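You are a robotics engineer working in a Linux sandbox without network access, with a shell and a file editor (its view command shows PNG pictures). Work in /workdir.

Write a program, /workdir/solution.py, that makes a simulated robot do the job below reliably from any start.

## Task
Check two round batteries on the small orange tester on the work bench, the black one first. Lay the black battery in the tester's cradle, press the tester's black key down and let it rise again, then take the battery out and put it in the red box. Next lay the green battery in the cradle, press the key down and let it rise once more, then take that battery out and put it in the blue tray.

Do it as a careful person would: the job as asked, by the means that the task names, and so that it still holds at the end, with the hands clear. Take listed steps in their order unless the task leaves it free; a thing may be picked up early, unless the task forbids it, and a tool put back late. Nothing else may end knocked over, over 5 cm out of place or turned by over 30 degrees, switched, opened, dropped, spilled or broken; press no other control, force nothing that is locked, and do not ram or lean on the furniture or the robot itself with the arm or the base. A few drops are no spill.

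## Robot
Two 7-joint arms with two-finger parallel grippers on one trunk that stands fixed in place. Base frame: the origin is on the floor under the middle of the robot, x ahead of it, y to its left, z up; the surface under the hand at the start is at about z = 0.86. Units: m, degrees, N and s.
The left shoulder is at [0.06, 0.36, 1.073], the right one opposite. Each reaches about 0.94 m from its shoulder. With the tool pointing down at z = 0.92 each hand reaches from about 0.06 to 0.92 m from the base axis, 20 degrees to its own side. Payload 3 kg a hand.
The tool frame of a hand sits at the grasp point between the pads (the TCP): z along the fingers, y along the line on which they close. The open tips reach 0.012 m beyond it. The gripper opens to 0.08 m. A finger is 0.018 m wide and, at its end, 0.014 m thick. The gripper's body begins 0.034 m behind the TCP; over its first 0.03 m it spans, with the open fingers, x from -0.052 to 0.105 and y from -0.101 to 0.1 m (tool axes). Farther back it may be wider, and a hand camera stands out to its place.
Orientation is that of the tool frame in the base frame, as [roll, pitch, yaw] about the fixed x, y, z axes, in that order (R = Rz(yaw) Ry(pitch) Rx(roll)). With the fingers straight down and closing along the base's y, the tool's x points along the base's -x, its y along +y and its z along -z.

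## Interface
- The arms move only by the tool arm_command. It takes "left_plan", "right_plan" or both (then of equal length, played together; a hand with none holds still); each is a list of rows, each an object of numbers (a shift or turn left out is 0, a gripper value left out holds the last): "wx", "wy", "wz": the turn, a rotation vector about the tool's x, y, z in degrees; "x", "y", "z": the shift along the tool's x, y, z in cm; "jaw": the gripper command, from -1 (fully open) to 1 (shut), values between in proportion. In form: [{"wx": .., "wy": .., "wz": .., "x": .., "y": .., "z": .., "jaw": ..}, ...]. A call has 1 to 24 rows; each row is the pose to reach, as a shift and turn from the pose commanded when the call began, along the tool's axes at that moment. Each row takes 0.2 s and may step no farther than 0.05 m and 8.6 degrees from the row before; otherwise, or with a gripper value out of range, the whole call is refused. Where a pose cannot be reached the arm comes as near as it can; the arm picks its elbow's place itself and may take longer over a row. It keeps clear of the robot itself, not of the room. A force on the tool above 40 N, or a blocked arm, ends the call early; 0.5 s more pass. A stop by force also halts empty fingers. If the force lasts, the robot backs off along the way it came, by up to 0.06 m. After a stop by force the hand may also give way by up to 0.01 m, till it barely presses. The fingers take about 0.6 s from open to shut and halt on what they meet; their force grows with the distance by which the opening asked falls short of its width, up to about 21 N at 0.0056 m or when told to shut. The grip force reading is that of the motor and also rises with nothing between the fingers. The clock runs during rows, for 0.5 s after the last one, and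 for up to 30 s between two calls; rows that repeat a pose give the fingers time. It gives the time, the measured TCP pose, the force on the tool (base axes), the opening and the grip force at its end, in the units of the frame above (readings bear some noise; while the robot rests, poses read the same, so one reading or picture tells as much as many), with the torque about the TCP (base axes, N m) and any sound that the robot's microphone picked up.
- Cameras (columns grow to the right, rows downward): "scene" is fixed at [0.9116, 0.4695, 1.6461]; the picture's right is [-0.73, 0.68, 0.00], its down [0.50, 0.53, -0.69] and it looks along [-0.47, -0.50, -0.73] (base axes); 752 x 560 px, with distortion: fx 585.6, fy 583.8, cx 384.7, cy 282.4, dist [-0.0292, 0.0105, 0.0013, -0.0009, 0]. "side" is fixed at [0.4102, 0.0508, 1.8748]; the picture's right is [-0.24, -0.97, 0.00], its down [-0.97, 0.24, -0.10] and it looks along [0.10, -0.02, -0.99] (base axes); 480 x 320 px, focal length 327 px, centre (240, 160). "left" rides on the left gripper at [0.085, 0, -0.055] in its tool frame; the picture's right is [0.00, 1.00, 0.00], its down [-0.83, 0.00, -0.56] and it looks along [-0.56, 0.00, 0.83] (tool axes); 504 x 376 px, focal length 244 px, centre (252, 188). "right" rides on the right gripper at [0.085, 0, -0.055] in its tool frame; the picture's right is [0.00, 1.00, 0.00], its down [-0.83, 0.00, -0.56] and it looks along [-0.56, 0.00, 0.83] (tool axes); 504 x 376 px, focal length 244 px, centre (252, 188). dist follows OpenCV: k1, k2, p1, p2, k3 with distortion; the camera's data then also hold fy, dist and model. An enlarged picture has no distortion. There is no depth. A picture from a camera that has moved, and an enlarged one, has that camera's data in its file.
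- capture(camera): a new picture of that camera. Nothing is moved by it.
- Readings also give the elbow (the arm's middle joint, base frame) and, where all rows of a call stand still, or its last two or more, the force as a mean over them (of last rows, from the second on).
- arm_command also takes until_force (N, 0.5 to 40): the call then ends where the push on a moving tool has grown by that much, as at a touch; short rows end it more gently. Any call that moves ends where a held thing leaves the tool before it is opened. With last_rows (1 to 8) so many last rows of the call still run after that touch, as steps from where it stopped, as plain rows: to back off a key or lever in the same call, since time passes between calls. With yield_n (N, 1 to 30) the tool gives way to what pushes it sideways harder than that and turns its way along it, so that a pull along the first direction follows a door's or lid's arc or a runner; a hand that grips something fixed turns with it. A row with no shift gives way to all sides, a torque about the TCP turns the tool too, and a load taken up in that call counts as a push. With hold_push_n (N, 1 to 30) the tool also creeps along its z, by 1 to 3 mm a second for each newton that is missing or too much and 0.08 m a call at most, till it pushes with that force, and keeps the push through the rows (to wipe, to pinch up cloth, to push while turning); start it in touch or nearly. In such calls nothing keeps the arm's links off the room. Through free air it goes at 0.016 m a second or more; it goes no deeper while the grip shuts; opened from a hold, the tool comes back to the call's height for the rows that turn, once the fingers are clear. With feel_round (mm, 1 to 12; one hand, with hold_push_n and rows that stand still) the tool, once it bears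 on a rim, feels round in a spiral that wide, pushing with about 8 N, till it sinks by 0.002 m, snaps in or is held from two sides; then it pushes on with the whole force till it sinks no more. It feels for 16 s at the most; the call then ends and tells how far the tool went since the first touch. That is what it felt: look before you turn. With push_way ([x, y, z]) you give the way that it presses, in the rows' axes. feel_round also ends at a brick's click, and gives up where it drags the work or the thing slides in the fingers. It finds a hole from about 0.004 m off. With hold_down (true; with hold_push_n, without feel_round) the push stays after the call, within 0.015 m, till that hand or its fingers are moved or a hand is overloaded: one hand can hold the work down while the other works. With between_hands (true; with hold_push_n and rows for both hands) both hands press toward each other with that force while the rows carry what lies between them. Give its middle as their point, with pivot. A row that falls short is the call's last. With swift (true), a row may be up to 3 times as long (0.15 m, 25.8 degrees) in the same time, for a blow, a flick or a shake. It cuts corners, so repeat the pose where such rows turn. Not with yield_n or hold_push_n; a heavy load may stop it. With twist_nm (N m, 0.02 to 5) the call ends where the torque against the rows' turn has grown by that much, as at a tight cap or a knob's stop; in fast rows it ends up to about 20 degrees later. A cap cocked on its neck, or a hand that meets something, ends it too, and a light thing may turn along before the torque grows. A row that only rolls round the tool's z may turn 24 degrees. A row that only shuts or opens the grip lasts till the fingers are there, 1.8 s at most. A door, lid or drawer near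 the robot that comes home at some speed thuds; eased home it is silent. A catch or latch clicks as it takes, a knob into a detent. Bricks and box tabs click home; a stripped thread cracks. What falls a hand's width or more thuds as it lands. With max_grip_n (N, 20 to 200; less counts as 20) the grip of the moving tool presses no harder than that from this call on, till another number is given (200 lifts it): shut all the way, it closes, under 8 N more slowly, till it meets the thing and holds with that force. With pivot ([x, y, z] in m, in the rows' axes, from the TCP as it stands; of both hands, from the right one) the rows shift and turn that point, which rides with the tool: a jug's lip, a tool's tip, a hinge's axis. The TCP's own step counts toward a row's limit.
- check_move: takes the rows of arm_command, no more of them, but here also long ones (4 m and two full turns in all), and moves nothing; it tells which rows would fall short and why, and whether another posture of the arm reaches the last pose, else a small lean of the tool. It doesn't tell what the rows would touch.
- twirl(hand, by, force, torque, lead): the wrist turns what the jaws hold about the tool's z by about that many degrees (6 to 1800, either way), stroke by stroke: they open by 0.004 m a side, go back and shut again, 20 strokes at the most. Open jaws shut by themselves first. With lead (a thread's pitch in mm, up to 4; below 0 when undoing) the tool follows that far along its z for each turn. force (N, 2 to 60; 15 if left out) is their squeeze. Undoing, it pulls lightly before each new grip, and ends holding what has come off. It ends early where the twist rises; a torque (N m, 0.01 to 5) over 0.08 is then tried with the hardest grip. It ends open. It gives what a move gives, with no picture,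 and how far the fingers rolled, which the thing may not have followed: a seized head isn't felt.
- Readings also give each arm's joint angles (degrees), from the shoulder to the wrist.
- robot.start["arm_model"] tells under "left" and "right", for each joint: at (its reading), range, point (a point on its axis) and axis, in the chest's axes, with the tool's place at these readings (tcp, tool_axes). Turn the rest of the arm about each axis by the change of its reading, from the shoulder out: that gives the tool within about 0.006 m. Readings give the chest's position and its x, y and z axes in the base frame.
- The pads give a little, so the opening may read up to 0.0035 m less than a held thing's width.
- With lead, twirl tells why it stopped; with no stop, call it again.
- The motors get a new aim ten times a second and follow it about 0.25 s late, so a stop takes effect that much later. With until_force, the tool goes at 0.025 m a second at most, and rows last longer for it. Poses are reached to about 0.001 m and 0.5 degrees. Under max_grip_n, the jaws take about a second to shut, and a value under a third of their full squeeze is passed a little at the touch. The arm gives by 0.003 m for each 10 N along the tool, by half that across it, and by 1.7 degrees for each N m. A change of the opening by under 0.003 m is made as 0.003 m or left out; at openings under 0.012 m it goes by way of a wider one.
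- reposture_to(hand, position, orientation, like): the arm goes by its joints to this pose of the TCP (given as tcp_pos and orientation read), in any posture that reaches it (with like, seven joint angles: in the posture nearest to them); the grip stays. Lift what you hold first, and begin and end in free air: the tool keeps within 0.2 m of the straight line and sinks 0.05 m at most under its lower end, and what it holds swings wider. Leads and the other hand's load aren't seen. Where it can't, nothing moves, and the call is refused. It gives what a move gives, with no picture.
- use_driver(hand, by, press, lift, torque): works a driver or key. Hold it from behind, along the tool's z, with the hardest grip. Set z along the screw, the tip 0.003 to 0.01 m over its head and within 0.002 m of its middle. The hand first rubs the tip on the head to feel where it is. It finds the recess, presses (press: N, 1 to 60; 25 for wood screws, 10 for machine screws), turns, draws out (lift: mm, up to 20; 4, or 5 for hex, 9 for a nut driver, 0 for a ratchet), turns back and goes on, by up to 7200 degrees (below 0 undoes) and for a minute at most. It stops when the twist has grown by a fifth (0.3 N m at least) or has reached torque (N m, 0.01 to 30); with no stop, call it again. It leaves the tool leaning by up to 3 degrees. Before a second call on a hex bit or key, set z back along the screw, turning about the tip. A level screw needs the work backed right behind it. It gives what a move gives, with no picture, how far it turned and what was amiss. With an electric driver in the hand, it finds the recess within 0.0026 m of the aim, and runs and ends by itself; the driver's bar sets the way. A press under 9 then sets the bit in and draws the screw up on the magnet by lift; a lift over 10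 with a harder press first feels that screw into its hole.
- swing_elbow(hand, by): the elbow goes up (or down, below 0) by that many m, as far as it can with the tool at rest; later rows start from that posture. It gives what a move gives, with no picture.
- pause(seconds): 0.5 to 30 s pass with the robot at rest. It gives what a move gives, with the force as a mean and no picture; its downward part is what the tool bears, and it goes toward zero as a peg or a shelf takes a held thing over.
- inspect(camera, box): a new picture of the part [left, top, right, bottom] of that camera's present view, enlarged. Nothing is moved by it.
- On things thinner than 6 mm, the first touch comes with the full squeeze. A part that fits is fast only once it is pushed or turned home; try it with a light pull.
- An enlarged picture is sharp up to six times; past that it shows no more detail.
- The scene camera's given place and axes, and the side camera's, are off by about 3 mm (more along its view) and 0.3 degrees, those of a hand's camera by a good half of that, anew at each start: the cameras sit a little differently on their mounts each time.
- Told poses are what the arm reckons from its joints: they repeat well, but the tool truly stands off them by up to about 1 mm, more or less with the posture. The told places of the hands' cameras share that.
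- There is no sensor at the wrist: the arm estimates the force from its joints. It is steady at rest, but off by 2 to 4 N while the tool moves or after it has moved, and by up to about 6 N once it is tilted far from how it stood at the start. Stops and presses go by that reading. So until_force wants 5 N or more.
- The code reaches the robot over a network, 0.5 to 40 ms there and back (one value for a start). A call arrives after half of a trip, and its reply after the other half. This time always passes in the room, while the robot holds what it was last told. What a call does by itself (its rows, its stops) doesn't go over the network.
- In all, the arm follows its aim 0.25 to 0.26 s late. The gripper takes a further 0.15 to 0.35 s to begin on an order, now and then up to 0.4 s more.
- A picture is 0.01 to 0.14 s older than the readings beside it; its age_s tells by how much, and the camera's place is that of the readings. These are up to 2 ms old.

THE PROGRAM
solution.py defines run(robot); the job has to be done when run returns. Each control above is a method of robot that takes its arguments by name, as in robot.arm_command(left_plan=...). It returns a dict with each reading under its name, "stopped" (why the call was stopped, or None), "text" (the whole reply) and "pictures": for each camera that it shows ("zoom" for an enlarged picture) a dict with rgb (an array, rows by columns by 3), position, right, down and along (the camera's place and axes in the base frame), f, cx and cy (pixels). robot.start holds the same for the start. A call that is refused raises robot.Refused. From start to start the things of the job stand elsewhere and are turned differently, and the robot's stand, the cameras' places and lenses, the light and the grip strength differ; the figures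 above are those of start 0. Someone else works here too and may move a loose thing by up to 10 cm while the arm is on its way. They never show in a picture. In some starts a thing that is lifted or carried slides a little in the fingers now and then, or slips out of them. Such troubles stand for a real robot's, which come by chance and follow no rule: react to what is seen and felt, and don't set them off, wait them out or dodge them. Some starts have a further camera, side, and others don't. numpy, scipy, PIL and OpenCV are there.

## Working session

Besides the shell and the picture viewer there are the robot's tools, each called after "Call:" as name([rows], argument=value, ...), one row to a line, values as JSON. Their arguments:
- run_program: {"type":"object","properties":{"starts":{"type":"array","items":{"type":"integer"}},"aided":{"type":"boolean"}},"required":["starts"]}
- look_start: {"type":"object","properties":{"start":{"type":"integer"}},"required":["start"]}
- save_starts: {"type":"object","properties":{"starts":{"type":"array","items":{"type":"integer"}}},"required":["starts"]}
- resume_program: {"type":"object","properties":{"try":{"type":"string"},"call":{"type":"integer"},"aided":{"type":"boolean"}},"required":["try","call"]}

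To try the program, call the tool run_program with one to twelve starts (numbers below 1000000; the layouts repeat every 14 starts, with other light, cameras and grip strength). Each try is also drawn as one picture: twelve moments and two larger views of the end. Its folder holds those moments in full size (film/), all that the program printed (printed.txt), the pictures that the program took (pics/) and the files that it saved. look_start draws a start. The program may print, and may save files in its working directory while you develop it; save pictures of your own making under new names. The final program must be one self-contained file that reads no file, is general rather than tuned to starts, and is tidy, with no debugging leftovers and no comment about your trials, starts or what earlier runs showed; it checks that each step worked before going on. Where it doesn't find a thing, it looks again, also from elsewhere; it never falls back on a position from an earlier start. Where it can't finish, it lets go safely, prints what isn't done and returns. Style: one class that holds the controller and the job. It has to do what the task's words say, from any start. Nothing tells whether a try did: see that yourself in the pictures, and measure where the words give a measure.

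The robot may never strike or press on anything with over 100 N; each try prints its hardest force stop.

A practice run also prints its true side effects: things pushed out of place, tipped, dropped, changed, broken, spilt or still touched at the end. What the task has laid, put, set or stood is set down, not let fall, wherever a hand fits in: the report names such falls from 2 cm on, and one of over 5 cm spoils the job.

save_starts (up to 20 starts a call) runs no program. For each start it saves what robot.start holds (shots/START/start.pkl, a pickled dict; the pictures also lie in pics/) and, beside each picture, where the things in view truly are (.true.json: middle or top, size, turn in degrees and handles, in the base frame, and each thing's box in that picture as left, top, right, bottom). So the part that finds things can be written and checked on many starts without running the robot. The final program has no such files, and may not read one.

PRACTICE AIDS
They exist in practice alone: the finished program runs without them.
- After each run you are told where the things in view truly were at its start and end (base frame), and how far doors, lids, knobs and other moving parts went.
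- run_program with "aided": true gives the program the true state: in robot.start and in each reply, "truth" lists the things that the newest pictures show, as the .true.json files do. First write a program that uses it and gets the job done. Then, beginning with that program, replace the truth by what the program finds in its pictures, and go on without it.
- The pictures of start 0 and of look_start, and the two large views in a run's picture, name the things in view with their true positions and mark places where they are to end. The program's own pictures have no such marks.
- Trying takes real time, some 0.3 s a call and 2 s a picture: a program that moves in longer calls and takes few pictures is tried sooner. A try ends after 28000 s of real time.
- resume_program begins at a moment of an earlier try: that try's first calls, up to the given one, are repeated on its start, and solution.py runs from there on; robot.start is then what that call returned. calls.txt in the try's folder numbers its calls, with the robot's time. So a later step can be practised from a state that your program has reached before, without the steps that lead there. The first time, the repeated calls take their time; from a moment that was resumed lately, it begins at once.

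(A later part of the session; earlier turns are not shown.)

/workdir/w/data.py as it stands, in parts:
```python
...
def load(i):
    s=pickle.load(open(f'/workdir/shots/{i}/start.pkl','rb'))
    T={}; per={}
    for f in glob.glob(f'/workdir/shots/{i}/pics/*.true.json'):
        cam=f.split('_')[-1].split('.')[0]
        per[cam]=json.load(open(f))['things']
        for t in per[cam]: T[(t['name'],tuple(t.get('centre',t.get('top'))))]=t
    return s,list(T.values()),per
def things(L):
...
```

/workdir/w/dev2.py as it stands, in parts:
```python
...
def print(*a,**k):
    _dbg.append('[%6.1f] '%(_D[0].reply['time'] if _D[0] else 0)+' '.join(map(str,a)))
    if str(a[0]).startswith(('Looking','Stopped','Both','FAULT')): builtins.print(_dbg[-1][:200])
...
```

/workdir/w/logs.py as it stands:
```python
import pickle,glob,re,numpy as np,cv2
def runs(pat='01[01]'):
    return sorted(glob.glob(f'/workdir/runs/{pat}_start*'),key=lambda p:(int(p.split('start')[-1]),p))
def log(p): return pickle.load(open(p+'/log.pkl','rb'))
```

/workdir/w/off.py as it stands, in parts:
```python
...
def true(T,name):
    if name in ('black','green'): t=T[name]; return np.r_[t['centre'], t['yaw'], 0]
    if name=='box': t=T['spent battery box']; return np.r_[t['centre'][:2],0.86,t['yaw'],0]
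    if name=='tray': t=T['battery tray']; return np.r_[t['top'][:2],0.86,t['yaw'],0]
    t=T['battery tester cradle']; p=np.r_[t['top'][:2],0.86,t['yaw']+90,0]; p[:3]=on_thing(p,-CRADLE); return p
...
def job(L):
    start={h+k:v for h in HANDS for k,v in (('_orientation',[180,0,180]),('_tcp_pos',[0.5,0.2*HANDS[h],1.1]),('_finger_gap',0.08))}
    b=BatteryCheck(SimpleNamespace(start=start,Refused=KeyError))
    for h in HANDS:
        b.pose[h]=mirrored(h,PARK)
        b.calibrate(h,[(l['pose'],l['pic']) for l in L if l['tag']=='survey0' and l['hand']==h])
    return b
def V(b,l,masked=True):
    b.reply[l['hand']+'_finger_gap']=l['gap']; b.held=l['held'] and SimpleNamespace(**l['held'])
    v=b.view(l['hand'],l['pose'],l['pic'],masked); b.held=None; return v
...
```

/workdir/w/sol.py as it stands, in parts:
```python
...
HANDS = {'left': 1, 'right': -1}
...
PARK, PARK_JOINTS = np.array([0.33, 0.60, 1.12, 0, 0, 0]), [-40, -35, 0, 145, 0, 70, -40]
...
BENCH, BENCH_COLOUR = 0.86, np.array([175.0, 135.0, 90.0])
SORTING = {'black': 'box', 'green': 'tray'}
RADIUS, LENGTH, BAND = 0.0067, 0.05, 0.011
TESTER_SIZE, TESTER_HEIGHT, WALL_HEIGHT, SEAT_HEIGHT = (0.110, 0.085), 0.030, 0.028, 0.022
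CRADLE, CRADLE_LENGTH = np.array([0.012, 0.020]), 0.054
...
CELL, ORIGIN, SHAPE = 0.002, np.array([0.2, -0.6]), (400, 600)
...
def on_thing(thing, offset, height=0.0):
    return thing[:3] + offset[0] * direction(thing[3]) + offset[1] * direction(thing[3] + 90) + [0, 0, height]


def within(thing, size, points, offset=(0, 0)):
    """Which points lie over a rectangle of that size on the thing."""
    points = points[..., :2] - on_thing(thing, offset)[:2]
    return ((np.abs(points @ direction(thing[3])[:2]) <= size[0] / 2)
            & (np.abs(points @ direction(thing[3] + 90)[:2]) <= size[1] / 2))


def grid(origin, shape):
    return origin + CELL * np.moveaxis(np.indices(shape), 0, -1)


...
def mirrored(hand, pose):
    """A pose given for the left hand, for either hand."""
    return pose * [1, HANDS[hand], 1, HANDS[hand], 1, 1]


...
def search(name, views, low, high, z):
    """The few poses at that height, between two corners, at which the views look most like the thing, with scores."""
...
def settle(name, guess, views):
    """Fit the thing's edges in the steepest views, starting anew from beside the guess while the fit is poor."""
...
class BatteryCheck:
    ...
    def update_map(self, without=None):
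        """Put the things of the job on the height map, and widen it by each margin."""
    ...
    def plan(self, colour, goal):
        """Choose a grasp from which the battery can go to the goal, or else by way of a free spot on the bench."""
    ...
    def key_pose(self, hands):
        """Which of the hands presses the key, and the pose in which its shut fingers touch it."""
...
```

```bash
cd /workdir && cat > w/t6.py <<'EOF'
from off import *
import sys
dirs=sorted(glob.glob('/workdir/runs/017_*')+glob.glob('/workdir/runs/020_*')+glob.glob('/workdir/runs/029_*'))
for d in dirs[int(sys.argv[1])::2]:
    L=pickle.load(open(d+'/log.pkl','rb')); b=job(L)
    S=[l for l in L if l['tag']=='survey0']; views=[V(b,l) for l in S]; T=S[-1]['truth']
    low, high = ORIGIN + 0.05, ORIGIN + CELL * np.array(SHAPE) - 0.05; tester=true(T,'tester')[:2]; out=d[-11:]
    for c in SORTING:
        G=search(c,views,low,high,BENCH+RADIUS+0.001)+search(c,views,tester-0.06,tester+0.06,BENCH+TESTER_HEIGHT+0.002)
        t=true(T,c); good=0; bad=(0,None)
        for s,g in G:
            p,q=settle(c,g,views)
            if np.linalg.norm(g[:2]-t[:2])<0.03: good=max(good,s*q*q)
            elif s*q*q>bad[0]: bad=(s*q*q,p[:2])
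        out+=' | %s %.2f wrong %.3f %s'%(c,good,*bad)
    print(out,flush=True)
EOF
cat > w/t7.py <<'EOF'
from off import *
import sys
rng=np.random.default_rng(int(sys.argv[1]))
def mk():
    start={h+k:v for h in HANDS for k,v in (('_orientation',[180,0,180]),('_tcp_pos',[0.5,0.2*HANDS[h],1.1]),('_finger_gap',0.08))}
    b=BatteryCheck(SimpleNamespace(start=start,Refused=KeyError))
    for h in HANDS: b.pose[h]=mirrored(h,PARK)
    return b
things0,clutter0=pickle.load(open(glob.glob('/workdir/runs/017_start59')[0]+'/maps.pkl','rb'))[0]
cells=grid(ORIGIN,SHAPE)
for dx in ((-0.05,0.0,0.05) if sys.argv[1]=='1' else (-0.1,0.075,0.1)):
  for dy in (-0.1,-0.05,0,0.05,0.1):
    out=[]
    for k in range(4):
        b=mk(); b.clutter=np.roll(clutter0,(round(dx/CELL),round(dy/CELL)),(0,1)); b.clutter[:60]=0
        b.things={n:things0[n]+[dx,dy,0,0,0] for n in ('tester','tray','box')}; b.things['box'][:2]=3
        for n,z,size in (('box',BENCH,(0.14,0.12)),('black',BENCH+RADIUS,(0.09,0.06)),('green',BENCH+RADIUS,(0.09,0.06))):
            b.update_map()
            while True:
                p=np.r_[rng.uniform(0.38,0.72)+dx,rng.uniform(-0.3,0.0 if n=='box' else 0.25)+dy,z,rng.uniform(0,360),0]
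                if p[0]>0.33 and (b.tops[0.002][within(p,size,cells)]<BENCH+0.002).all(): break
            b.things[n]=p
        r=''
        for c,goal in SORTING.items():
            for target in ('tester','key',goal):
                try:
                    if target=='key': b.update_map(); r+=b.key_pose(HANDS)[0][0]; continue
                    g=b.plan(c,target); r+=g.goal[:2].upper() if g.goal=='bench' else g.hand[0]
                except RuntimeError: r+='#'
                if target=='tester': b.things[c]=np.r_[on_thing(b.things['tester'],CRADLE,SEAT_HEIGHT+RADIUS),b.things['tester'][3],0]
            del b.things[c]; r+=' '
        out.append(r)
    print(dx,dy,'|'.join(out),flush=True)
EOF
cd w; (OMP_NUM_THREADS=1 python t6.py 0 > /tmp/a.txt 2>&1 & OMP_NUM_THREADS=1 python t6.py 1 > /tmp/b.txt 2>&1; wait); cat /tmp/a.txt /tmp/b.txt
```

```text
017_start54 | black 0.23 wrong 0.019 [0.7  0.39] | green 0.79 wrong 0.005 [ 0.82 -0.53]
017_start57 | black 0.36 wrong 0.024 [0.73 0.42] | green 0.70 wrong 0.017 [ 0.89 -0.52]
017_start59 | black 0.41 wrong 0.028 [0.73 0.42] | green 0.91 wrong 0.013 [ 0.71 -0.  ]
017_start61 | black 0.23 wrong 0.027 [0.73 0.42] | green 0.81 wrong 0.016 [ 0.71 -0.  ]
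020_start63 | black 0.22 wrong 0.037 [ 0.83 -0.49] | green 0.80 wrong 0.026 [ 0.71 -0.05]
020_start65 | black 0.33 wrong 0.017 [0.65 0.44] | green 0.92 wrong 0.021 [ 0.93 -0.45]
020_start67 | black 0.45 wrong 0.027 [0.73 0.42] | green 0.83 wrong 0.016 [ 0.71 -0.  ]
029_start70 | black 0.22 wrong 0.039 [0.7  0.49] | green 0.83 wrong 0.039 [ 0.85 -0.52]
029_start73 | black 0.36 wrong 0.027 [ 0.71 -0.  ] | green 0.80 wrong 0.008 [ 0.71 -0.01]
029_start77 | black 0.20 wrong 0.033 [0.7  0.39] | green 0.69 wrong 0.022 [ 0.71 -0.05]
017_start56 | black 0.18 wrong 0.021 [0.7  0.49] | green 0.71 wrong 0.027 [ 0.84 -0.52]
017_start58 | black 0.28 wrong 0.017 [0.7  0.39] | green 0.84 wrong 0.006 [ 0.82 -0.52]
017_start60 | black 0.38 wrong 0.021 [ 0.71 -0.  ] | green 0.77 wrong 0.006 [ 0.71 -0.  ]
017_start62 | black 0.41 wrong 0.031 [0.77 0.48] | green 0.73 wrong 0.011 [ 0.9  -0.52]
020_start64 | black 0.22 wrong 0.020 [0.67 0.44] | green 0.72 wrong 0.032 [ 0.83 -0.52]
020_start66 | black 0.24 wrong 0.019 [0.73 0.42] | green 0.80 wrong 0.005 [ 0.82 -0.47]
020_start69 | black 0.41 wrong 0.018 [ 0.71 -0.05] | green 0.76 wrong 0.014 [ 0.71 -0.06]
029_start72 | black 0.35 wrong 0.030 [ 0.83 -0.49] | green 0.91 wrong 0.032 [ 0.71 -0.06]
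029_start75 | black 0.26 wrong 0.021 [0.73 0.42] | green 0.82 wrong 0.008 [ 0.71 -0.  ]
029_start78 | black 0.24 wrong 0.018 [ 0.94 -0.44] | green 0.74 wrong 0.040 [ 0.83 -0.52]
```

```bash
cd /workdir/w; (OMP_NUM_THREADS=1 timeout 560 python t7.py 1 > /tmp/a.txt 2>&1 & OMP_NUM_THREADS=1 timeout 560 python t7.py 2 > /tmp/b.txt 2>&1; wait); cat /tmp/a.txt /tmp/b.txt
```

```text
-0.05 -0.1 rrr rrr |rrr rrr |rrl lrr |rrr lrr 
-0.05 -0.05 lrr rrl |lrr rrl |rrl rrl |rrl rrl 
-0.05 0 lll lll |rll rll |llr rll |rll lll 
-0.05 0.05 lll lll |rll rll |lll rll |lll lll 
-0.05 0.1 lll rll |lll lll |lll lll |rll rll 
0.0 -0.1 rrr rrr |rrr rrr |rrr rrr |rrr rrr 
0.0 -0.05 rrr rrr |lrr rrr |rrl rrr |lrr rrr 
0.0 0 rrl rrl |lrr rrl |lrl lrl |lrl rrl 
0.0 0.05 lll lll |lll lll |rll lll |lll rll 
0.0 0.1 lll lll |lll lll |rll lll |lll lll 
0.05 -0.1 rrr rrr |rrr rrr |rrr rrr |rrr rrr 
0.05 -0.05 lrr lrr |rrr lrr |lrr rrr |rrr rrr 
0.05 0 rrl lrl |rrr lrl |rrr rrl |lrl lrl 
0.05 0.05 lll lll |lll lll |lll lll |lll lll 
0.05 0.1 lll BEll |lll lll |lll lll |lll lll 
-0.1 -0.1 rrl rrl |lrr rrl |lrl lrl |rrr lrl 
-0.1 -0.05 rll lll |lll rll |llr rll |rlr lll 
-0.1 0 rll lll |lll lll |lll BEll |lll lll 
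-0.1 0.05 lll rll |rll lll |rll rll |rlr lll 
-0.1 0.1 lll lll |rlr lll |rll lll |rll lll 
0.075 -0.1 rrr rrr |rrr rrr |rrr rrr |rrr rrr 
0.075 -0.05 rrr rrr |rrr rrr |rrr rrr |rrr rrr 
0.075 0 lrr rrl |lrl lrl |BErl rrl |lrl rrl 
0.075 0.05 lll lll |lll lll |lll lll |lll BEll 
0.075 0.1 lll lll |lll lll |BEll lll |lll lll 
0.1 -0.1 rrr rrr |rrr rrr |rrr rrr |rrr rrr 
0.1 -0.05 rrr rrr |BErr rrr |rrr BErr |rrr rrr 
0.1 0 lrl lrl |BErl lrl |lrl lrl |lrl lrl 
0.1 0.05 lll lll |lll lll |lll lll |lll BEll 
0.1 0.1 lll lll |BEll lll |lll lll |lll lll 
```

```bash
cd /workdir; wc -l w/sol.py; sed -n 1,360p w/sol.py
```

```text
1034 w/sol.py
"""Check two batteries on the bench tester; the black one then goes in the red box, the green one in the blue tray.

The hand cameras survey the bench, which gives the things of the job and a height map of everything else.
Each thing is measured again from close by just before it is used, and each step is checked before the next.

A hand's pose is [x, y, z, spin, pitch, roll]: with all angles 0 the fingers point down and close along y,
and pitch leans them forward. A thing's pose is [x, y, z, yaw, slope]: a battery's is that of its middle and
points to its plus end, the others' are taken at their foot. Lengths are in metres and angles in degrees.
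"""
import contextlib
import itertools
from types import SimpleNamespace

import cv2
import numpy as np
from scipy.ndimage import gaussian_filter1d
from scipy.spatial.transform import Rotation

# The robot.
HANDS = {'left': 1, 'right': -1}
DOWN = np.diag([-1.0, 1.0, -1.0])
UP = np.array([0, 0, 1.0, 0, 0, 0])
TIP = 0.012
MIN_STRETCH, MAX_STRETCH, MAX_TWIST = 0.29, 0.712, 148
OPEN, PEEP, ACROSS, ENDWISE = 0.08, 0.05, 0.022, 0.066
MOUNT = np.array([0.085, 0, -0.055])
CAMERA_AXES = np.array([[0, 1, 0], [-0.8268, 0, -0.5625], [-0.5625, 0, 0.8268]]).T
PARK, PARK_JOINTS = np.array([0.33, 0.60, 1.12, 0, 0, 0]), [-40, -35, 0, 145, 0, 70, -40]
LOOKOUTS = np.array([(0.40, 0.22, 1.12, 0, -15, 0), (0.60, 0.32, 1.10, 0, -15, 0), (0.78, 0.29, 1.07, 0, -5, 0),
                     (0.79, 0.26, 1.07, -80, -5, 0), (0.78, 0.16, 1.07, -160, -5, 0), (0.72, 0.00, 1.07, -90, -8, 0),
                     (0.55, 0.04, 1.09, -40, -12, 0)])
LOOKOUT_SHIFTS = np.array([(0, 0, 0, 0, 0, 0), (-0.05, 0.02, 0, 25, 0, 0), (0.02, -0.06, 0.02, -20, 0, 0)])

# The things.
BENCH, BENCH_COLOUR = 0.86, np.array([175.0, 135.0, 90.0])
SORTING = {'black': 'box', 'green': 'tray'}
RADIUS, LENGTH, BAND = 0.0067, 0.05, 0.011
TESTER_SIZE, TESTER_HEIGHT, WALL_HEIGHT, SEAT_HEIGHT = (0.110, 0.085), 0.030, 0.028, 0.022
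CRADLE, CRADLE_LENGTH = np.array([0.012, 0.020]), 0.054
KEY, KEY_RADIUS, KEY_HEIGHT = np.array([0.018, -0.020]), 0.011, 0.032
DISPLAY, DISPLAY_SIZE = np.array([-0.040, 0.0]), (0.0196, 0.0536)
CONTAINERS = {'box': SimpleNamespace(colour='red', size=(0.100, 0.080), height=0.045, floor=0.003, wall=0.004),
              'tray': SimpleNamespace(colour='blue', size=(0.150, 0.085), height=0.016, floor=0.003, wall=0.006)}

# The height map, and the margins that a hand should keep from what it shows.
CELL, ORIGIN, SHAPE = 0.002, np.array([0.2, -0.6]), (400, 600)
MARGINS = (0.002, 0.005, 0.009, 0.015)

# Mixes of red, green and blue that rise across an edge: into a thing of that colour, or out of a battery's body.
TINTS = {'red': np.array([0.5, -1, 0]), 'blue': np.array([-1, 0, 1]), 'grey': np.array([-1, 0, 1]),
         'white': np.array([0, 0, 1]), 'light': np.ones(3) / 3,
         'black': np.array([0.8, 0, 0.2]), 'green': np.array([0.5, -1, 0.5])}


# -------------------------------------------------------------------------------------------------- geometry
def wrap(angle):
    return (np.asarray(angle) + 180.0) % 360.0 - 180.0


def ramp(value, zero, one):
    return np.clip((value - zero) / (one - zero), 0, 1)


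def combinations(*choices):
    return np.array(list(itertools.product(*choices)), float)


def lattice(xs, ys, zs, step=0.008):
    return combinations(*[np.linspace(a, b, 1 + int(np.ceil(abs(b - a) / step))) for a, b in (xs, ys, zs)])


def direction(yaw, slope=0.0):
    yaw, slope = np.radians(yaw), np.radians(slope)
    return np.array([np.cos(yaw) * np.cos(slope), np.sin(yaw) * np.cos(slope), np.sin(slope)])


def on_thing(thing, offset, height=0.0):
    return thing[:3] + offset[0] * direction(thing[3]) + offset[1] * direction(thing[3] + 90) + [0, 0, height]


def within(thing, size, points, offset=(0, 0)):
    """Which points lie over a rectangle of that size on the thing."""
    points = points[..., :2] - on_thing(thing, offset)[:2]
    return ((np.abs(points @ direction(thing[3])[:2]) <= size[0] / 2)
            & (np.abs(points @ direction(thing[3] + 90)[:2]) <= size[1] / 2))


def grid(origin, shape):
    return origin + CELL * np.moveaxis(np.indices(shape), 0, -1)


def attitude(pose):
    pose = np.asarray(pose, float)
    angles = np.stack([pose[..., 3], pose[..., 5], -pose[..., 4]], -1)
    return Rotation.from_euler('ZXY', angles, degrees=True).as_matrix() @ DOWN


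def mirrored(hand, pose):
    """A pose given for the left hand, for either hand."""
    return pose * [1, HANDS[hand], 1, HANDS[hand], 1, 1]


def shoulder(hand):
    return np.array([0.06, 0.36 * HANDS[hand], 1.073])


def arm_strain(hand, poses):
    """How far the poses stretch the arm, and how far they twist its wrist from the middle of its range."""
    arm = np.einsum('...ji,...j->...i', attitude(poses), poses[..., :3] - shoulder(hand))
    stretch = np.hypot(np.hypot(arm[..., 0], arm[..., 1]) - 0.088, arm[..., 2] - 0.207)
    return stretch, wrap(np.degrees(np.arctan2(arm[..., 1], -arm[..., 0])) - 45 * HANDS[hand])


def wound(hand, pose):
    """The pose with its spin counted the way that the wrist gets there."""
    outward = pose[:2] - shoulder(hand)[:2]
    spin = np.degrees(np.arctan2(outward[1], outward[0])) - 45 * HANDS[hand] - arm_strain(hand, pose)[1]
    return np.r_[pose[:3], pose[3] + 360 * np.round((spin - pose[3]) / 360), pose[4:]]


def within_reach(hand, pose):
    """The pose, shifted toward the shoulder or away from it if the arm would be overstretched or cramped."""
    pose = np.array(pose, float)
    outward = pose[:2] - shoulder(hand)[:2]
    for _ in range(3):
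        stretch = arm_strain(hand, pose)[0]
        pose[:2] += (np.clip(stretch, MIN_STRETCH, MAX_STRETCH) - stretch) * outward / np.linalg.norm(outward)
    return pose


def tip_drop(pitch):
    """How far below the grasp point the finger tips end."""
    return TIP * np.cos(np.radians(pitch)) + 0.009 * np.abs(np.sin(np.radians(pitch)))


def bite(pitch):
    """Where along their width the pads of a leaning hand reach deepest."""
    return 0.006 * np.clip(pitch / 8.0, -1, 1)


def finger_points(gap):
    one = np.vstack([lattice((-0.009, 0.009), (gap / 2, gap / 2 + 0.014), (TIP, TIP), 0.005),
                     lattice((-0.011, 0.011), (gap / 2 + 0.020, gap / 2 + 0.020), (-0.014, -0.014)),
                     lattice((-0.011, 0.011), (gap / 2 + 0.027, gap / 2 + 0.027), (-0.022, -0.022))])
    return np.vstack([one, one * [1, -1, 1]])


PALM = np.vstack([lattice((-0.019, 0.019), (-0.098, 0.098), (-0.031, -0.031)),
                  lattice((-0.022, 0.022), (-0.103, 0.103), (-0.042, -0.042)),
                  lattice((-0.031, 0.031), (-0.103, 0.103), (-0.077, -0.077), 0.015),
                  lattice((-0.052, -0.028), (-0.018, 0.018), (-0.041, -0.041)),
                  lattice((0.070, 0.105), (-0.014, 0.014), (-0.043, -0.043))])


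def hand_points(gap, held=None):
    """Points on the underside of the hand and of the battery that it holds, in the tool's frame."""
    points = [PALM, finger_points(gap)]
    if held:
        points.append(held.centre + np.linspace(-LENGTH / 2, LENGTH / 2, 9)[:, None] * held.axis + [0, 0, RADIUS])
    return np.vstack(points)


# -------------------------------------------------------------------------------------------------- pictures
def camera(picture, position, axes, gain=1.0):
    return SimpleNamespace(position=position, axes=axes, f=picture['f'], rgb=(picture['rgb'] * gain).astype(np.float32),
                           centre=np.array([picture['cx'], picture['cy']]) - 0.5)


def project(view, points):
    local = (np.asarray(points) - view.position) @ view.axes
    return view.centre + view.f * local[..., :2] / np.maximum(local[..., 2:], 1e-3)


def sample(image, pixels):
    """The image at the pixels; NaN stands for what a picture doesn't show."""
    flat = pixels.reshape(len(pixels), -1, 2).astype(np.float32)
    values = cv2.remap(image, flat, None, cv2.INTER_LINEAR, borderValue=(np.nan,) * 4)
    return values.reshape(pixels.shape[:-1] + image.shape[2:])


def from_above(view, image, origin, shape, z):
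    """An image taken in the view, laid on a level grid."""
    lens = np.array([[view.f, 0, view.centre[0]], [0, view.f, view.centre[1]], [0, 0, 1]])
    plane = np.array([[0, CELL, 0], [CELL, 0, 0], np.r_[origin, z] - view.position]).T
    return cv2.warpPerspective(image, lens @ view.axes.T @ plane, shape[::-1],
                               flags=cv2.INTER_LINEAR | cv2.WARP_INVERSE_MAP, borderValue=(np.nan,) * 4)


def steepness(view, points):
    """The squared cosine of the angle from upright at which the view sees points on the bench."""
    rise = (view.position[2] - BENCH) ** 2
    return (rise / (rise + np.sum((points[..., :2] - view.position[:2]) ** 2, -1))).astype(np.float32)


def colour_share(view, colour):
    """How well each pixel matches the colour, from 0 to 1."""
    lab = cv2.cvtColor(np.clip(np.nan_to_num(view.rgb) / 255, 0, 1), cv2.COLOR_RGB2Lab)
    light, a, b = np.moveaxis(lab + 0 * view.rgb, -1, 0)
    grey = ramp(np.hypot(a, b - 6), 19, 11)
    return dict(red=ramp(a, 12, 24) * ramp(a - 0.7 * b, 0, 8), blue=ramp(b, -8, -18),
                orange=ramp(a, 11, 19) * ramp(b, 33, 43), green=ramp(a, -3, -14) * ramp(b, 2, 12),
                grey=grey, black=grey * ramp(light, 55, 30), white=grey * ramp(light, 40, 62))[colour]


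def colour_map(views, colour, origin, shape, levels):
    """How much of the colour stands at all the levels over a grid, mostly by the steepest views."""
    total, weight, cells = 0.0, 0.0, grid(origin, shape)
    for view in views:
        image = colour_share(view, colour)
        share = np.min([from_above(view, image, origin, shape, z) for z in levels], 0)
        trust = steepness(view, cells) ** 6 * np.isfinite(share)
        total, weight = total + np.nan_to_num(share) * trust, weight + trust
    return total / np.where(weight > 0, weight, np.nan)


def relief(views):
    """Heights over the bench: where the views don't see bare wood, the level at which they agree best."""
    images = []
    for view in views:
        red, green, blue = np.moveaxis(np.log(cv2.GaussianBlur(view.rgb, (0, 0), 1.5) + 8), -1, 0)
        wood = (red - green > 0.035 + 0.4 * (green - blue)) & (red - green < 0.4) & (np.abs(green - blue - 0.42) < 0.2)
        images.append(np.dstack([np.log(cv2.GaussianBlur(view.rgb, (0, 0), 1.0) + 20), wood]))
    trusts = [steepness(view, grid(ORIGIN, SHAPE)) ** 2 for view in views]
    levels = np.arange(0.003, 0.1, 0.005, dtype=np.float32)
    solid, solids, misfits = True, [], []
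    for level in levels:
        weight, self_weight, total, squares = 1e-6, 0.0, 0.0, 0.0
        for view, image, trust in zip(views, images, trusts):
            seen = from_above(view, image, ORIGIN, SHAPE, BENCH + level)
            trust = trust * np.isfinite(seen[..., 0])
            seen = cv2.patchNaNs(seen, 0)
            weight, self_weight, total = weight + trust, self_weight + trust ** 2, total + seen * trust[..., None]
            squares = squares + trust * np.einsum('ijk,ijk->ij', seen[..., :3], seen[..., :3])
        solid = solid & (total[..., 3] < 0.3 * weight)
        scatter = np.maximum(squares - np.sum(total[..., :3] ** 2, -1) / weight, 0) + 0.001
        misfit = np.sqrt(scatter / np.maximum(weight - self_weight / weight, 1e-4))
        solids.append(solid)
        misfits.append(cv2.GaussianBlur(np.where(solid, np.minimum(misfit, 0.6), 0.6) * solids[0], (0, 0), 10))
    likely = (misfits <= 1.05 * np.min(misfits, 0)) * levels[:, None, None]
    heights = np.minimum(likely.max(0), (solids * levels[:, None, None]).max(0)) + 0.004
    return heights * cv2.morphologyEx(solids[0].astype(np.uint8), cv2.MORPH_OPEN, np.ones((3, 3), np.uint8))


def likeness(patch, other):
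    return cv2.matchTemplate(patch, other[8:-8, 8:-8], cv2.TM_CCOEFF_NORMED).max()


# -------------------------------------------------------------------------------------------------- edge models
def pieces(*lines):
    """Cut (tint, polyline) pairs into straight pieces; facing along a piece, the tint is higher on its left."""
    ends = np.concatenate([np.stack([line[:-1], line[1:]], 1) for _, line in lines])
    return ends, np.concatenate([np.tile(tint, (len(line) - 1, 1)) for tint, line in lines])


def rectangle(size, centre, corner):
    """The sides of a rectangle, anticlockwise and short of its corners."""
    x, y = np.divide(size, 2)
    sides = [((-x + corner, -y), (x - corner, -y)), ((x, -y + corner), (x, y - corner))]
    return [centre + sign * np.linspace(a, b, 5) for sign in (1, -1) for a, b in sides]


def outline(thing, view, tint, lines, low, high):
    """The outline of an upright wall: its foot where it faces the camera, and its top elsewhere."""
    axes = np.array([direction(thing[3]), direction(thing[3] + 90)])
    ends, tints = pieces(*[(tint, thing[:3] + line @ axes) for line in lines])
    facing = np.cross(ends[:, 1] - ends[:, 0], view.position - ends[:, 0])[:, 2] < 0
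    ends[..., 2] += np.where(facing, low, high)[:, None]
    return ends, tints


def battery_edges(colour, battery, view, radius=0.00695, end=0.0245):
    axis, ray = direction(battery[3], battery[4]), view.position - battery[:3]
    ray -= (ray @ axis) * axis
    facing, limb = ray / np.linalg.norm(ray), np.arccos(radius / np.linalg.norm(ray))

    def curve(along, around):
        along, around = np.reshape(along, (-1, 1)), np.reshape(around, (-1, 1))
        return battery[:3] + along * axis + radius * (np.cos(around) * facing + np.sin(around) * np.cross(facing, axis))

    body, band, arc = np.linspace(-0.023, 0.009, 6), np.linspace(0.013, 0.023, 3), np.linspace(-1.2, 1.2, 7)
    tint, white = TINTS[colour], TINTS['white']
    return pieces((tint, curve(body, limb)), (-tint, curve(body, -limb)), (-white, curve(band, limb)),
                  (white, curve(band, -limb)), (tint, curve(-end, arc)), (-tint, curve(BAND, arc)), (white, curve(end, arc)))


def pad_edges(shift):
    """The edges of the open pads in the tool's frame, for a camera that is shifted on its mount."""
    lines = [np.linspace((0.009, 0.0491, 0.008), (0.009, 0.0491, -0.003), 4),
             np.linspace((0.007, 0.0482, -0.0055), (-0.007, 0.0483, -0.0055), 4),
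             np.linspace((0.009, 0.042, 0.0092), (0.009, 0.047, 0.0092), 3)]
    return pieces(*[(TINTS['light'], side - shift) for line in lines for side in (line, line[::-1] * [1, -1, 1])])


def edges(name, pose, view):
    if name == 'pads':
        return pad_edges(pose)
    if name in SORTING:
        return battery_edges(name, pose, view)
    if name in CONTAINERS:
        kind = CONTAINERS[name]
        return outline(pose, view, TINTS[kind.colour], rectangle(kind.size, 0, 0.012), 0.001, kind.height - 0.002)
    key = KEY + KEY_RADIUS * np.array([direction(turn)[:2] for turn in range(0, 361, 30)])
    parts = [outline(pose, view, TINTS['grey'], rectangle(DISPLAY_SIZE, DISPLAY, 0.002), TESTER_HEIGHT, TESTER_HEIGHT),
             outline(pose, view, TINTS['grey'], [key], WALL_HEIGHT, KEY_HEIGHT)]
    return [np.concatenate(part) for part in zip(*parts)]


def trace(view, ends, tints, reach):
    """Look across each piece for its edge: the pixel, the normal over its noise, and how clear it is (NaN if hidden)."""
    pixels = project(view, ends)
    along = pixels[:, 1] - pixels[:, 0]
    normal = along[:, ::-1] * [1, -1] / np.maximum(np.linalg.norm(along, axis=1, keepdims=True), 1e-6)
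    scale = view.f / np.linalg.norm(ends.mean(1) - view.position, axis=1)
    steps, spans = np.linspace(-1, 1, 41), np.maximum(reach * scale, 3.0)
    across = (steps * spans[:, None])[:, None, :, None] * normal[:, None, None]
    spots = pixels[:, None, None, 0] + np.linspace(0.05, 0.95, 8)[:, None, None] * along[:, None, None] + across
    profiles = np.einsum('spkc,sc->sk', sample(view.rgb, spots), tints) / 8
    rise = np.nan_to_num([blur * gaussian_filter1d(profile, blur, order=1, mode='nearest')
                          for profile, blur in zip(profiles, np.maximum(1.0, 20 / spans))])
    best = (rise * (1 - 0.4 * steps ** 2))[:, 1:-1].argmax(1) + 1
    before, peak, after = (rise[np.arange(len(rise)), best + k] for k in (-1, 0, 1))
    shift = np.clip(0.5 * (before - after) / np.minimum(before - 2 * peak + after, -1e-9), -1, 1)
    found = pixels.mean(1) + ((steps[best] + shift / 20) * spans)[:, None] * normal
    return found, normal / np.hypot(0.5, 0.00015 * scale)[:, None], ramp(peak, 0, 8) + 0 * profiles.sum(1)


def fit(name, start, spread, views, reaches=(0.005, 0.003, 0.0015, 0.001)):
    """Move a model by about its spread until its edges lie on those in the views; also tell what share of them do."""
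    spread, moved = np.array(spread), np.zeros(len(start))

    def misses(trial):
        middles = [project(view, edges(name, start + spread * trial, view)[0]).mean(1) for view in views]
        return np.sum((np.concatenate(middles) - found) * normals, 1)

    for reach in reaches:
        traces = [trace(view, *edges(name, start + spread * moved, view), reach) for view in views]
        found, normals, clear = (np.concatenate(part) for part in zip(*traces))
        slopes = np.stack([misses(moved + 0.01 * unit) - misses(moved) for unit in np.eye(len(moved))], 1) / 0.01
        for width in (8.0, 4.0, 2.0, 1.5, 1.5):
            miss = misses(moved)
            weighted = slopes.T * np.nan_to_num(clear) / (1 + (miss / width) ** 2) ** 2
            moved -= np.linalg.solve(weighted @ slopes + np.eye(len(moved)), weighted @ miss + moved)
    hits = np.nansum(clear * (np.abs(misses(moved)) < 2.5))
    return start + spread * moved, hits / max(np.isfinite(clear).sum(), len(clear) / 2)


# -------------------------------------------------------------------------------------------------- finding things
def border(x, y, width):
    return [(-x, x, y - width, y), (-x, x, -y, width - y), (-x, width - x, -y, y), (x - width, x, -y, y)]


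def battery_looks(body, like_body):
    return [(body, 0, 1, [(-22, -8, -5, 5)]), (body, 0, 1, [(-5, 9, -5, 5)]), ('white', 0, 1, [(14, 22, -4, 4)]),
            *[(like_body, 1.3, 0, [box]) for box in ((-22, 9, 11, 14), (-22, 9, -14, -11), (-34, -30, -5, 5))],
            *[('white', 1.1, 0, [box]) for box in ((12, 24, 11, 14), (12, 24, -14, -11), (30, 34, -5, 5))]]


# For each thing: the levels at which it is looked at, and its parts as
# (colour, the share of it that scores 0, the share that scores 1, boxes in millimetres).
LOOKS = {'black': ([0.003], battery_looks('black', 'grey')),
```

```bash
cd /workdir; sed -n 360,720p w/sol.py
```

```text
LOOKS = {'black': ([0.003], battery_looks('black', 'grey')),
         'green': ([0.003], battery_looks('green', 'green')),
         'tester': ([0.03], [('orange', 0, 0.9, [(-52, 52, -40, 40)]), ('orange', 1, 0, [(-47, -33, -24, 24)]),
                             ('grey', -0.3, 1, [(12, 24, -26, -14)]), ('orange', 1.5, 0, border(65, 53, 7))]),
         'box': ([0.005, 0.044], [('red', 0, 1, border(47, 37, 7)), ('red', 1, 0, border(60, 50, 7))]),
         'tray': ([0.003, 0.015], [('blue', 0, 1, border(72, 39, 7)), ('blue', 1, 0, border(85, 53, 7))])}

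SPREADS = {name: (0.004, 0.004, 0.002, 8, 4) if name in SORTING else (0.004, 0.004, 0.0005, 4, 0) for name in LOOKS}


def search(name, views, low, high, z):
    """The few poses at that height, between two corners, at which the views look most like the thing, with scores."""
    levels, parts = LOOKS[name]
    spots = [np.vstack([lattice(box[:2], box[2:], (0, 0), 4 if name in SORTING else 7) for box in boxes]) / 1000
             for *_, boxes in parts]
    rim = 1 + int(np.linalg.norm(np.vstack(spots), axis=1).max() / CELL)
    origin, shape = low - rim * CELL, tuple(np.rint((high - low) / CELL).astype(int) + 2 * rim)
    maps = {colour: colour_map(views, colour, origin, shape, np.add(z, levels)) for colour in {part[0] for part in parts}}
    nearby = cv2.blur(np.nan_to_num(maps[parts[0][0]]), (rim // 2,) * 2)
    cells = rim + np.argwhere(nearby[rim:-rim, rim:-rim] > 0.1)
    yaws = np.arange(0, 180 if name in CONTAINERS else 360, 6)
    scores = np.ones((len(cells), len(yaws)))
    for score, yaw in zip(scores.T, yaws):
        for (colour, zero, one, _), points in zip(parts, spots):
            offsets = np.rint(points[:, :2] @ [direction(yaw)[:2], direction(yaw + 90)[:2]] / CELL).astype(int)
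            values = maps[colour].take((cells @ (shape[1], 1))[:, None] + offsets @ (shape[1], 1))
            shown = np.isfinite(values).sum(1)
            trust = ramp(shown / len(points), 0.1, 0.4)
            score *= trust * ramp(np.nansum(values, 1) / np.maximum(shown, 1), zero, one) + 0.5 * (1 - trust)
    found, places = [], origin + CELL * cells
    while scores.any() and len(found) < (3 if name in SORTING else 1):
        place, turn = np.unravel_index(scores.argmax(), scores.shape)
        found.append((scores[place, turn], np.r_[places[place], z, yaws[turn], 0]))
        scores[np.linalg.norm(places - places[place], axis=1) < 0.012] = 0
    return found


def settle(name, guess, views):
    """Fit the thing's edges in the steepest views, starting anew from beside the guess while the fit is poor."""
    showing = [view for view in views if np.isfinite(sample(view.rgb, project(view, guess[None, :3]))).all()]
    views, best = sorted(showing or views, key=lambda view: -steepness(view, guess))[:4], (guess, 0.0)
    for along, across, turn in ((0, 0, 0), (-0.003, 0.002, 0), (-0.003, -0.002, 0), (0, 0, 5), (0, 0, -5), (0.004, 0, 0)):
        if best[1] < 0.85:
            start = np.r_[on_thing(guess, (along, across)), guess[3] + turn, guess[4]]
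            best = max(best, fit(name, start, SPREADS[name], views), key=lambda result: result[1])
    return best


def locate(name, views, guesses, least=0.1):
    """The thing's pose: the best of the scored guesses, once it is fitted by its edges."""
    best = None
    for score, guess in sorted(guesses, key=lambda scored: -scored[0]):
        if score > least:
            pose, quality = settle(name, guess, views)
            TRACE(name, score, quality, pose)
            if score * quality ** 2 > least:
                best, least = pose, score * quality ** 2
    if best is None:
        raise RuntimeError(f'{title(name)} is not to be seen')
    return best


def title(name):
    return f'the {name} battery' if name in SORTING else f'the {name}'


def TRACE(*a):
    pass


# -------------------------------------------------------------------------------------------------- the job
class BatteryCheck:
    def __init__(self, robot):
        self.robot = robot
        self.reply = robot.start
        self.setbacks = (RuntimeError, robot.Refused)
        self.pose = {hand: np.zeros(6) for hand in HANDS}
        self.pose = {hand: wound(hand, self.measured(hand)) for hand in HANDS}
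        self.gap = {hand: OPEN for hand in HANDS}
        self.held = None
        self.mount, self.gain = {}, {}
        self.shifts = itertools.cycle(LOOKOUT_SHIFTS)
        self.things = {}
        self.unsorted = list(SORTING)
        self.clutter, self.tops = None, {}

    # ---------------------------------------------------------------------------------------------- steps
    def run(self):
        steps = [('find the things', self.survey)]
        for colour, container in SORTING.items():
            steps += [(f'lay the {colour} battery in the cradle', self.bring, colour, 'tester'),
                      (f'press the key for the {colour} battery', self.test, colour),
                      (f'put the {colour} battery in the {container}', self.sort, colour)]
        try:
            while steps:
                self.persist(*steps[0][1:])
                steps.pop(0)
            print('Both batteries are checked and put away.')
        except self.setbacks as setback:
            print(f'Stopped because {setback}. Not done:', '; '.join(step[0] for step in steps))
        finally:
            self.withdraw()

    def persist(self, step, *arguments, attempts=5):
        """Do a step; after a setback, free the hands, look over the whole bench anew and try again."""
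        for attempt in range(attempts):
            try:
                if attempt and step != self.survey:
                    self.set_aside()
                    self.survey()
                return step(*arguments)
            except self.setbacks as setback:
                if attempt == attempts - 1:
                    raise
                print(f'Looking again because {setback}.')

    def bring(self, colour, goal):
        for _ in range(3):
            if not self.held and self.lies_in(colour, goal):
                return
            if not self.held:
                self.pick(colour, goal)
            self.put()
        if not self.lies_in(colour, goal):
            raise RuntimeError(f'{title(colour)} does not lie in {title(goal)}')

    def test(self, colour):
        """Press the key; if the display shows no reading, seat the battery anew and press once more."""
        self.bring(colour, 'tester')
        if not self.press_key():
            self.pick(colour, 'tester')
            self.bring(colour, 'tester')
            self.press_key()

    def sort(self, colour):
        self.bring(colour, SORTING[colour])
        self.unsorted.remove(colour)

    def pick(self, colour, goal):
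        grasp = self.plan(colour, goal)
        self.take_turn(grasp.hand)
        self.measure_battery(colour, grasp.hand, [self.aside(grasp.hand, grasp.pose), grasp.pose + 0.05 * UP])
        grasp = self.plan(colour, goal)
        hand = grasp.hand
        self.take_turn(hand)
        self.hover(hand, grasp.pose + 0.04 * UP, grasp.opening)
        self.approach(hand, grasp.pose)
        touch = self.touch_down(hand, grasp.pose[2])
        if grasp.lift:
            self.creep(hand, touch + grasp.lift)
        self.set_gap(hand, 0.0)
        self.held = grasp
        self.check_grip()
        self.rise(hand, 0.03)
        self.check_grip()

    def put(self):
        held, hand = self.held, self.held.hand
        pose = self.release_pose()
        for _ in range(3):
            height = 0.035 if held.goal == 'tester' else 0.05
            self.hover(hand, pose + height * UP)
            self.check_grip()
            self.measure_held()
            if held.goal != 'bench':
                self.measure_thing(held.goal, hand)
            earlier, pose = pose, self.release_pose(near=pose)
            if np.linalg.norm(pose[:2] - earlier[:2]) < 0.02 and abs(wrap(pose[3] - earlier[3])) < 20:
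                break
        self.hover(hand, pose + height * UP)
        self.approach(hand, pose)
        self.check_grip()
        self.creep(hand, pose[2] + 0.0005)
        self.things[held.colour] = self.held_pose()
        self.held = None
        self.set_gap(hand, held.gap)
        self.rise(hand, 0.03)
        self.measure_battery(held.colour, hand, [pose + 0.05 * UP, self.aside(hand, pose)])

    def press_key(self):
        """Press the key till it clicks and let it rise; tell whether the display showed a reading in between."""
        hand, pose = self.key_pose(HANDS)
        self.take_turn(hand)
        self.hover(hand, pose + 0.035 * UP, 0.0)
        self.measure_thing('tester', hand)
        hand, pose = self.key_pose([hand])
        self.hover(hand, pose + 0.025 * UP)
        self.approach(hand, pose)
        idle = self.read_display(hand)
        for depth in np.arange(0.008, 0.025, 0.004):
            self.creep(hand, pose[2] - depth)
            clicked = 'click' in str(self.reply.get('heard'))
            if clicked or self.reply[hand + '_ft_force'][2] > 28:
                break
        pressed = self.read_display(hand)
        self.creep(hand, pose[2] + 0.009)
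        released = self.read_display(hand)
        self.rise(hand, 0.025)
        reading = likeness(idle, pressed) < 0.93
        if not (clicked or reading):
            raise RuntimeError('the key did not go down')
        if reading and likeness(released, pressed) > likeness(released, idle):
            raise RuntimeError('the key did not rise')
        return reading

    def set_aside(self):
        """Get clear, and lay a battery that is still held on a free spot of the bench."""
        self.get_clear()
        if self.held:
            self.held.goal = 'bench'
            with contextlib.suppress(*self.setbacks):
                self.put()
            self.get_clear()

    def withdraw(self):
        """Let go safely of whatever is still held, and take both hands away."""
        self.set_aside()
        if self.held:
            hand, gap = self.held.hand, self.held.gap
            with contextlib.suppress(*self.setbacks):
                self.follow(hand, [self.at_height(hand, BENCH + TIP)], step=0.01, until_force=6)
            self.held = None
            with contextlib.suppress(*self.setbacks):
                self.set_gap(hand, gap)
            self.get_clear()
        for hand in HANDS:
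            with contextlib.suppress(*self.setbacks):
                self.park(hand)

    # ---------------------------------------------------------------------------------------------- checks
    def lies_in(self, colour, goal):
        battery, thing = self.things[colour], self.things[goal]
        if goal == 'tester':
            miss = battery[:3] - on_thing(thing, CRADLE, SEAT_HEIGHT + RADIUS)
            return (np.linalg.norm(miss[:2]) < 0.006 and abs(miss[2]) < 0.003
                    and abs(battery[4]) < 5 and abs(wrap(2 * (battery[3] - thing[3]))) < 20)
        kind = CONTAINERS[goal]
        return within(thing, kind.size, battery) and battery[2] < BENCH + kind.floor + RADIUS + 0.005

    def gripping(self):
        width = LENGTH if self.held.gap == ENDWISE else 2 * RADIUS
        return abs(self.reply[self.held.hand + '_finger_gap'] - width) < 0.005

    def check_grip(self):
        if not self.gripping():
            raise RuntimeError(f'{title(self.held.colour)} is not in the fingers')

    # ---------------------------------------------------------------------------------------------- looking
    def calibrate(self, hand, shots):
        """Find where the camera sits from the open pads, and its colour cast from the bench."""
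        pads = [camera(picture, MOUNT, CAMERA_AXES) for _, picture in shots]
        self.mount[hand] = MOUNT + fit('pads', np.zeros(3), [0.002] * 3, pads, (0.006, 0.003, 0.0012))[0]
        self.gain[hand] = 1.0
        bench = lattice((0.35, 0.7), (-0.4, 0.4), (BENCH, BENCH))
        views = [self.view(hand, *shot) for shot in shots]
        colours = np.concatenate([sample(view.rgb, project(view, bench))[steepness(view, bench) > 0.4] for view in views])
        self.gain[hand] = BENCH_COLOUR / np.nanmedian(colours, 0)

    def view(self, hand, pose, picture, masked=True):
        """A hand camera's picture with its place in the room, and without the fingers and what they hold."""
        frame = attitude(pose)
        view = camera(picture, pose[:3] + frame @ self.mount[hand], frame @ CAMERA_AXES, self.gain[hand])
        if masked:
            inner = self.reply[hand + '_finger_gap'] / 2 - 0.001
            finger = np.vstack([combinations((-0.011, 0.011), (inner, inner + 0.018), (TIP + 0.001,)),
                                combinations((-0.015, 0.015), (inner + 0.008, inner + 0.042), (-0.036,))])
            bodies = [finger, finger * [1, -1, 1]]
            if self.held and self.held.hand == hand:
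                ends = [self.held.centre + side * self.held.axis for side in (-0.022, 0.022)]
                bodies.append(np.vstack([end + 0.009 * combinations(*[(-1, 1)] * 3) for end in ends]))
            for body in bodies:
                corners = project(view, pose[:3] + body @ frame.T).astype(np.int32)
                cv2.fillConvexPoly(view.rgb, cv2.convexHull(corners), (np.nan,) * 3)
        return view

    def shot(self, hand):
        return self.measured(hand), self.robot.capture(camera=hand)['pictures'][hand]

    def close_up(self, hand, point, radius, masked=True):
        pose, whole = self.measured(hand), self.robot.start['pictures'][hand]
        size = np.array(whole['rgb'].shape[1::-1])
        corners = project(self.view(hand, pose, whole, False), point + radius * combinations((-1, 1), (-1, 1), (0,)))
        low = np.clip(corners.min(0), 0, size - 60)
        box = [int(edge) for edge in (*low, *np.clip(corners.max(0), low + 60, size))]
        return self.view(hand, pose, self.robot.inspect(camera=hand, box=box)['pictures']['zoom'], masked)

    def survey(self):
        """Look over the bench with both hands, each time from other places."""
        views, shift = [], next(self.shifts)
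        for hand in HANDS:
            self.take_turn(hand)
            self.park(hand)
            shots = []
            for lookout in LOOKOUTS:
                self.follow(hand, [within_reach(hand, mirrored(hand, lookout + shift))], settle=3)
                shots.append(self.shot(hand))
            if hand not in self.mount:
                self.calibrate(hand, shots)
            views += [self.view(hand, *shot) for shot in shots]
            self.park(hand)
        self.find_things(views)
        self.map_clutter(views)
        self.update_map()

    def find_things(self, views):
        low, high = ORIGIN + 0.05, ORIGIN + CELL * np.array(SHAPE) - 0.05
        things = {name: locate(name, views, search(name, views, low, high, BENCH)) for name in ('tester', *CONTAINERS)}
        tester = things['tester'][:2]
        for colour in self.unsorted:
            if not (self.held and self.held.colour == colour):
                guesses = (search(colour, views, low, high, BENCH + RADIUS + 0.001)
                           + search(colour, views, tester - 0.06, tester + 0.06, BENCH + TESTER_HEIGHT + 0.002))
                things[colour] = locate(colour, views, guesses, least=0.04)
        self.things = things

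    def map_clutter(self, views):
        """Make the height map of all that is not a thing of the job."""
        heights, cells = relief(views), grid(ORIGIN, SHAPE)
        bench_edge = np.argmax(np.mean(heights == 0, 1) > 0.5)
        heights[:bench_edge + 5] = 0
        for name, size in [('tester', TESTER_SIZE)] + [(name, kind.size) for name, kind in CONTAINERS.items()]:
            heights[within(self.things[name], np.add(size, 0.02), cells)] = 0
        # The far side of a thing is poorly seen, so it counts as no lower than its front.
        for nearer, row in zip(heights, heights[1:]):
            row[:] = np.maximum(row, nearer * (row > 0))
        for name, kind in CONTAINERS.items():
            filled = colour_map(views, kind.colour, ORIGIN, SHAPE, [BENCH + kind.floor + RADIUS]) < 0.3
            inside = within(self.things[name], np.subtract(kind.size, 2 * kind.wall + 0.008), cells)
            heights[inside & filled] = kind.floor + 2 * RADIUS
        for colour in SORTING.keys() & self.things.keys():
            heights[within(self.things[colour], (LENGTH + 0.018, 2 * RADIUS + 0.018), cells)] = 0
        self.clutter = heights

    def measure_battery(self, colour, hand, lookouts):
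        battery, views = self.things[colour], []
        for lookout in lookouts:
            self.hover(hand, lookout, PEEP)
            views.append(self.close_up(hand, battery[:3], 0.05))
        guesses = search(colour, views, battery[:2] - 0.03, battery[:2] + 0.03, battery[2])
        guesses += [(score, battery) for score, _ in guesses[:1]]
        shaded = within(self.things['box'], CONTAINERS['box'].size, battery)
        self.things[colour] = locate(colour, views, guesses, least=0.025 if shaded else 0.1)
        self.update_map()

    def measure_thing(self, name, hand):
        """Measure the tester or a container from above it; if it has been moved, it may be anywhere close by."""
        found, quality = fit(name, self.things[name], SPREADS[name], [self.view(hand, *self.shot(hand))])
        TRACE(name, 1, quality, found)
        if quality < 0.65:
            close_by = within(self.things[name], (0.3, 0.28), grid(ORIGIN, SHAPE))
            self.clutter[close_by] = np.maximum(self.clutter[close_by], CONTAINERS['box'].height)
            self.update_map()
            raise RuntimeError(f'{title(name)} is not where it was')
        self.things[name] = np.r_[found[:2], BENCH, found[3:]]
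        self.update_map()

    def held_pose(self):
        pose = self.measured(self.held.hand)
        x, y, z = attitude(pose) @ self.held.axis
        return np.r_[pose[:3] + attitude(pose) @ self.held.centre, np.degrees([np.arctan2(y, x), np.arcsin(z)])]
```

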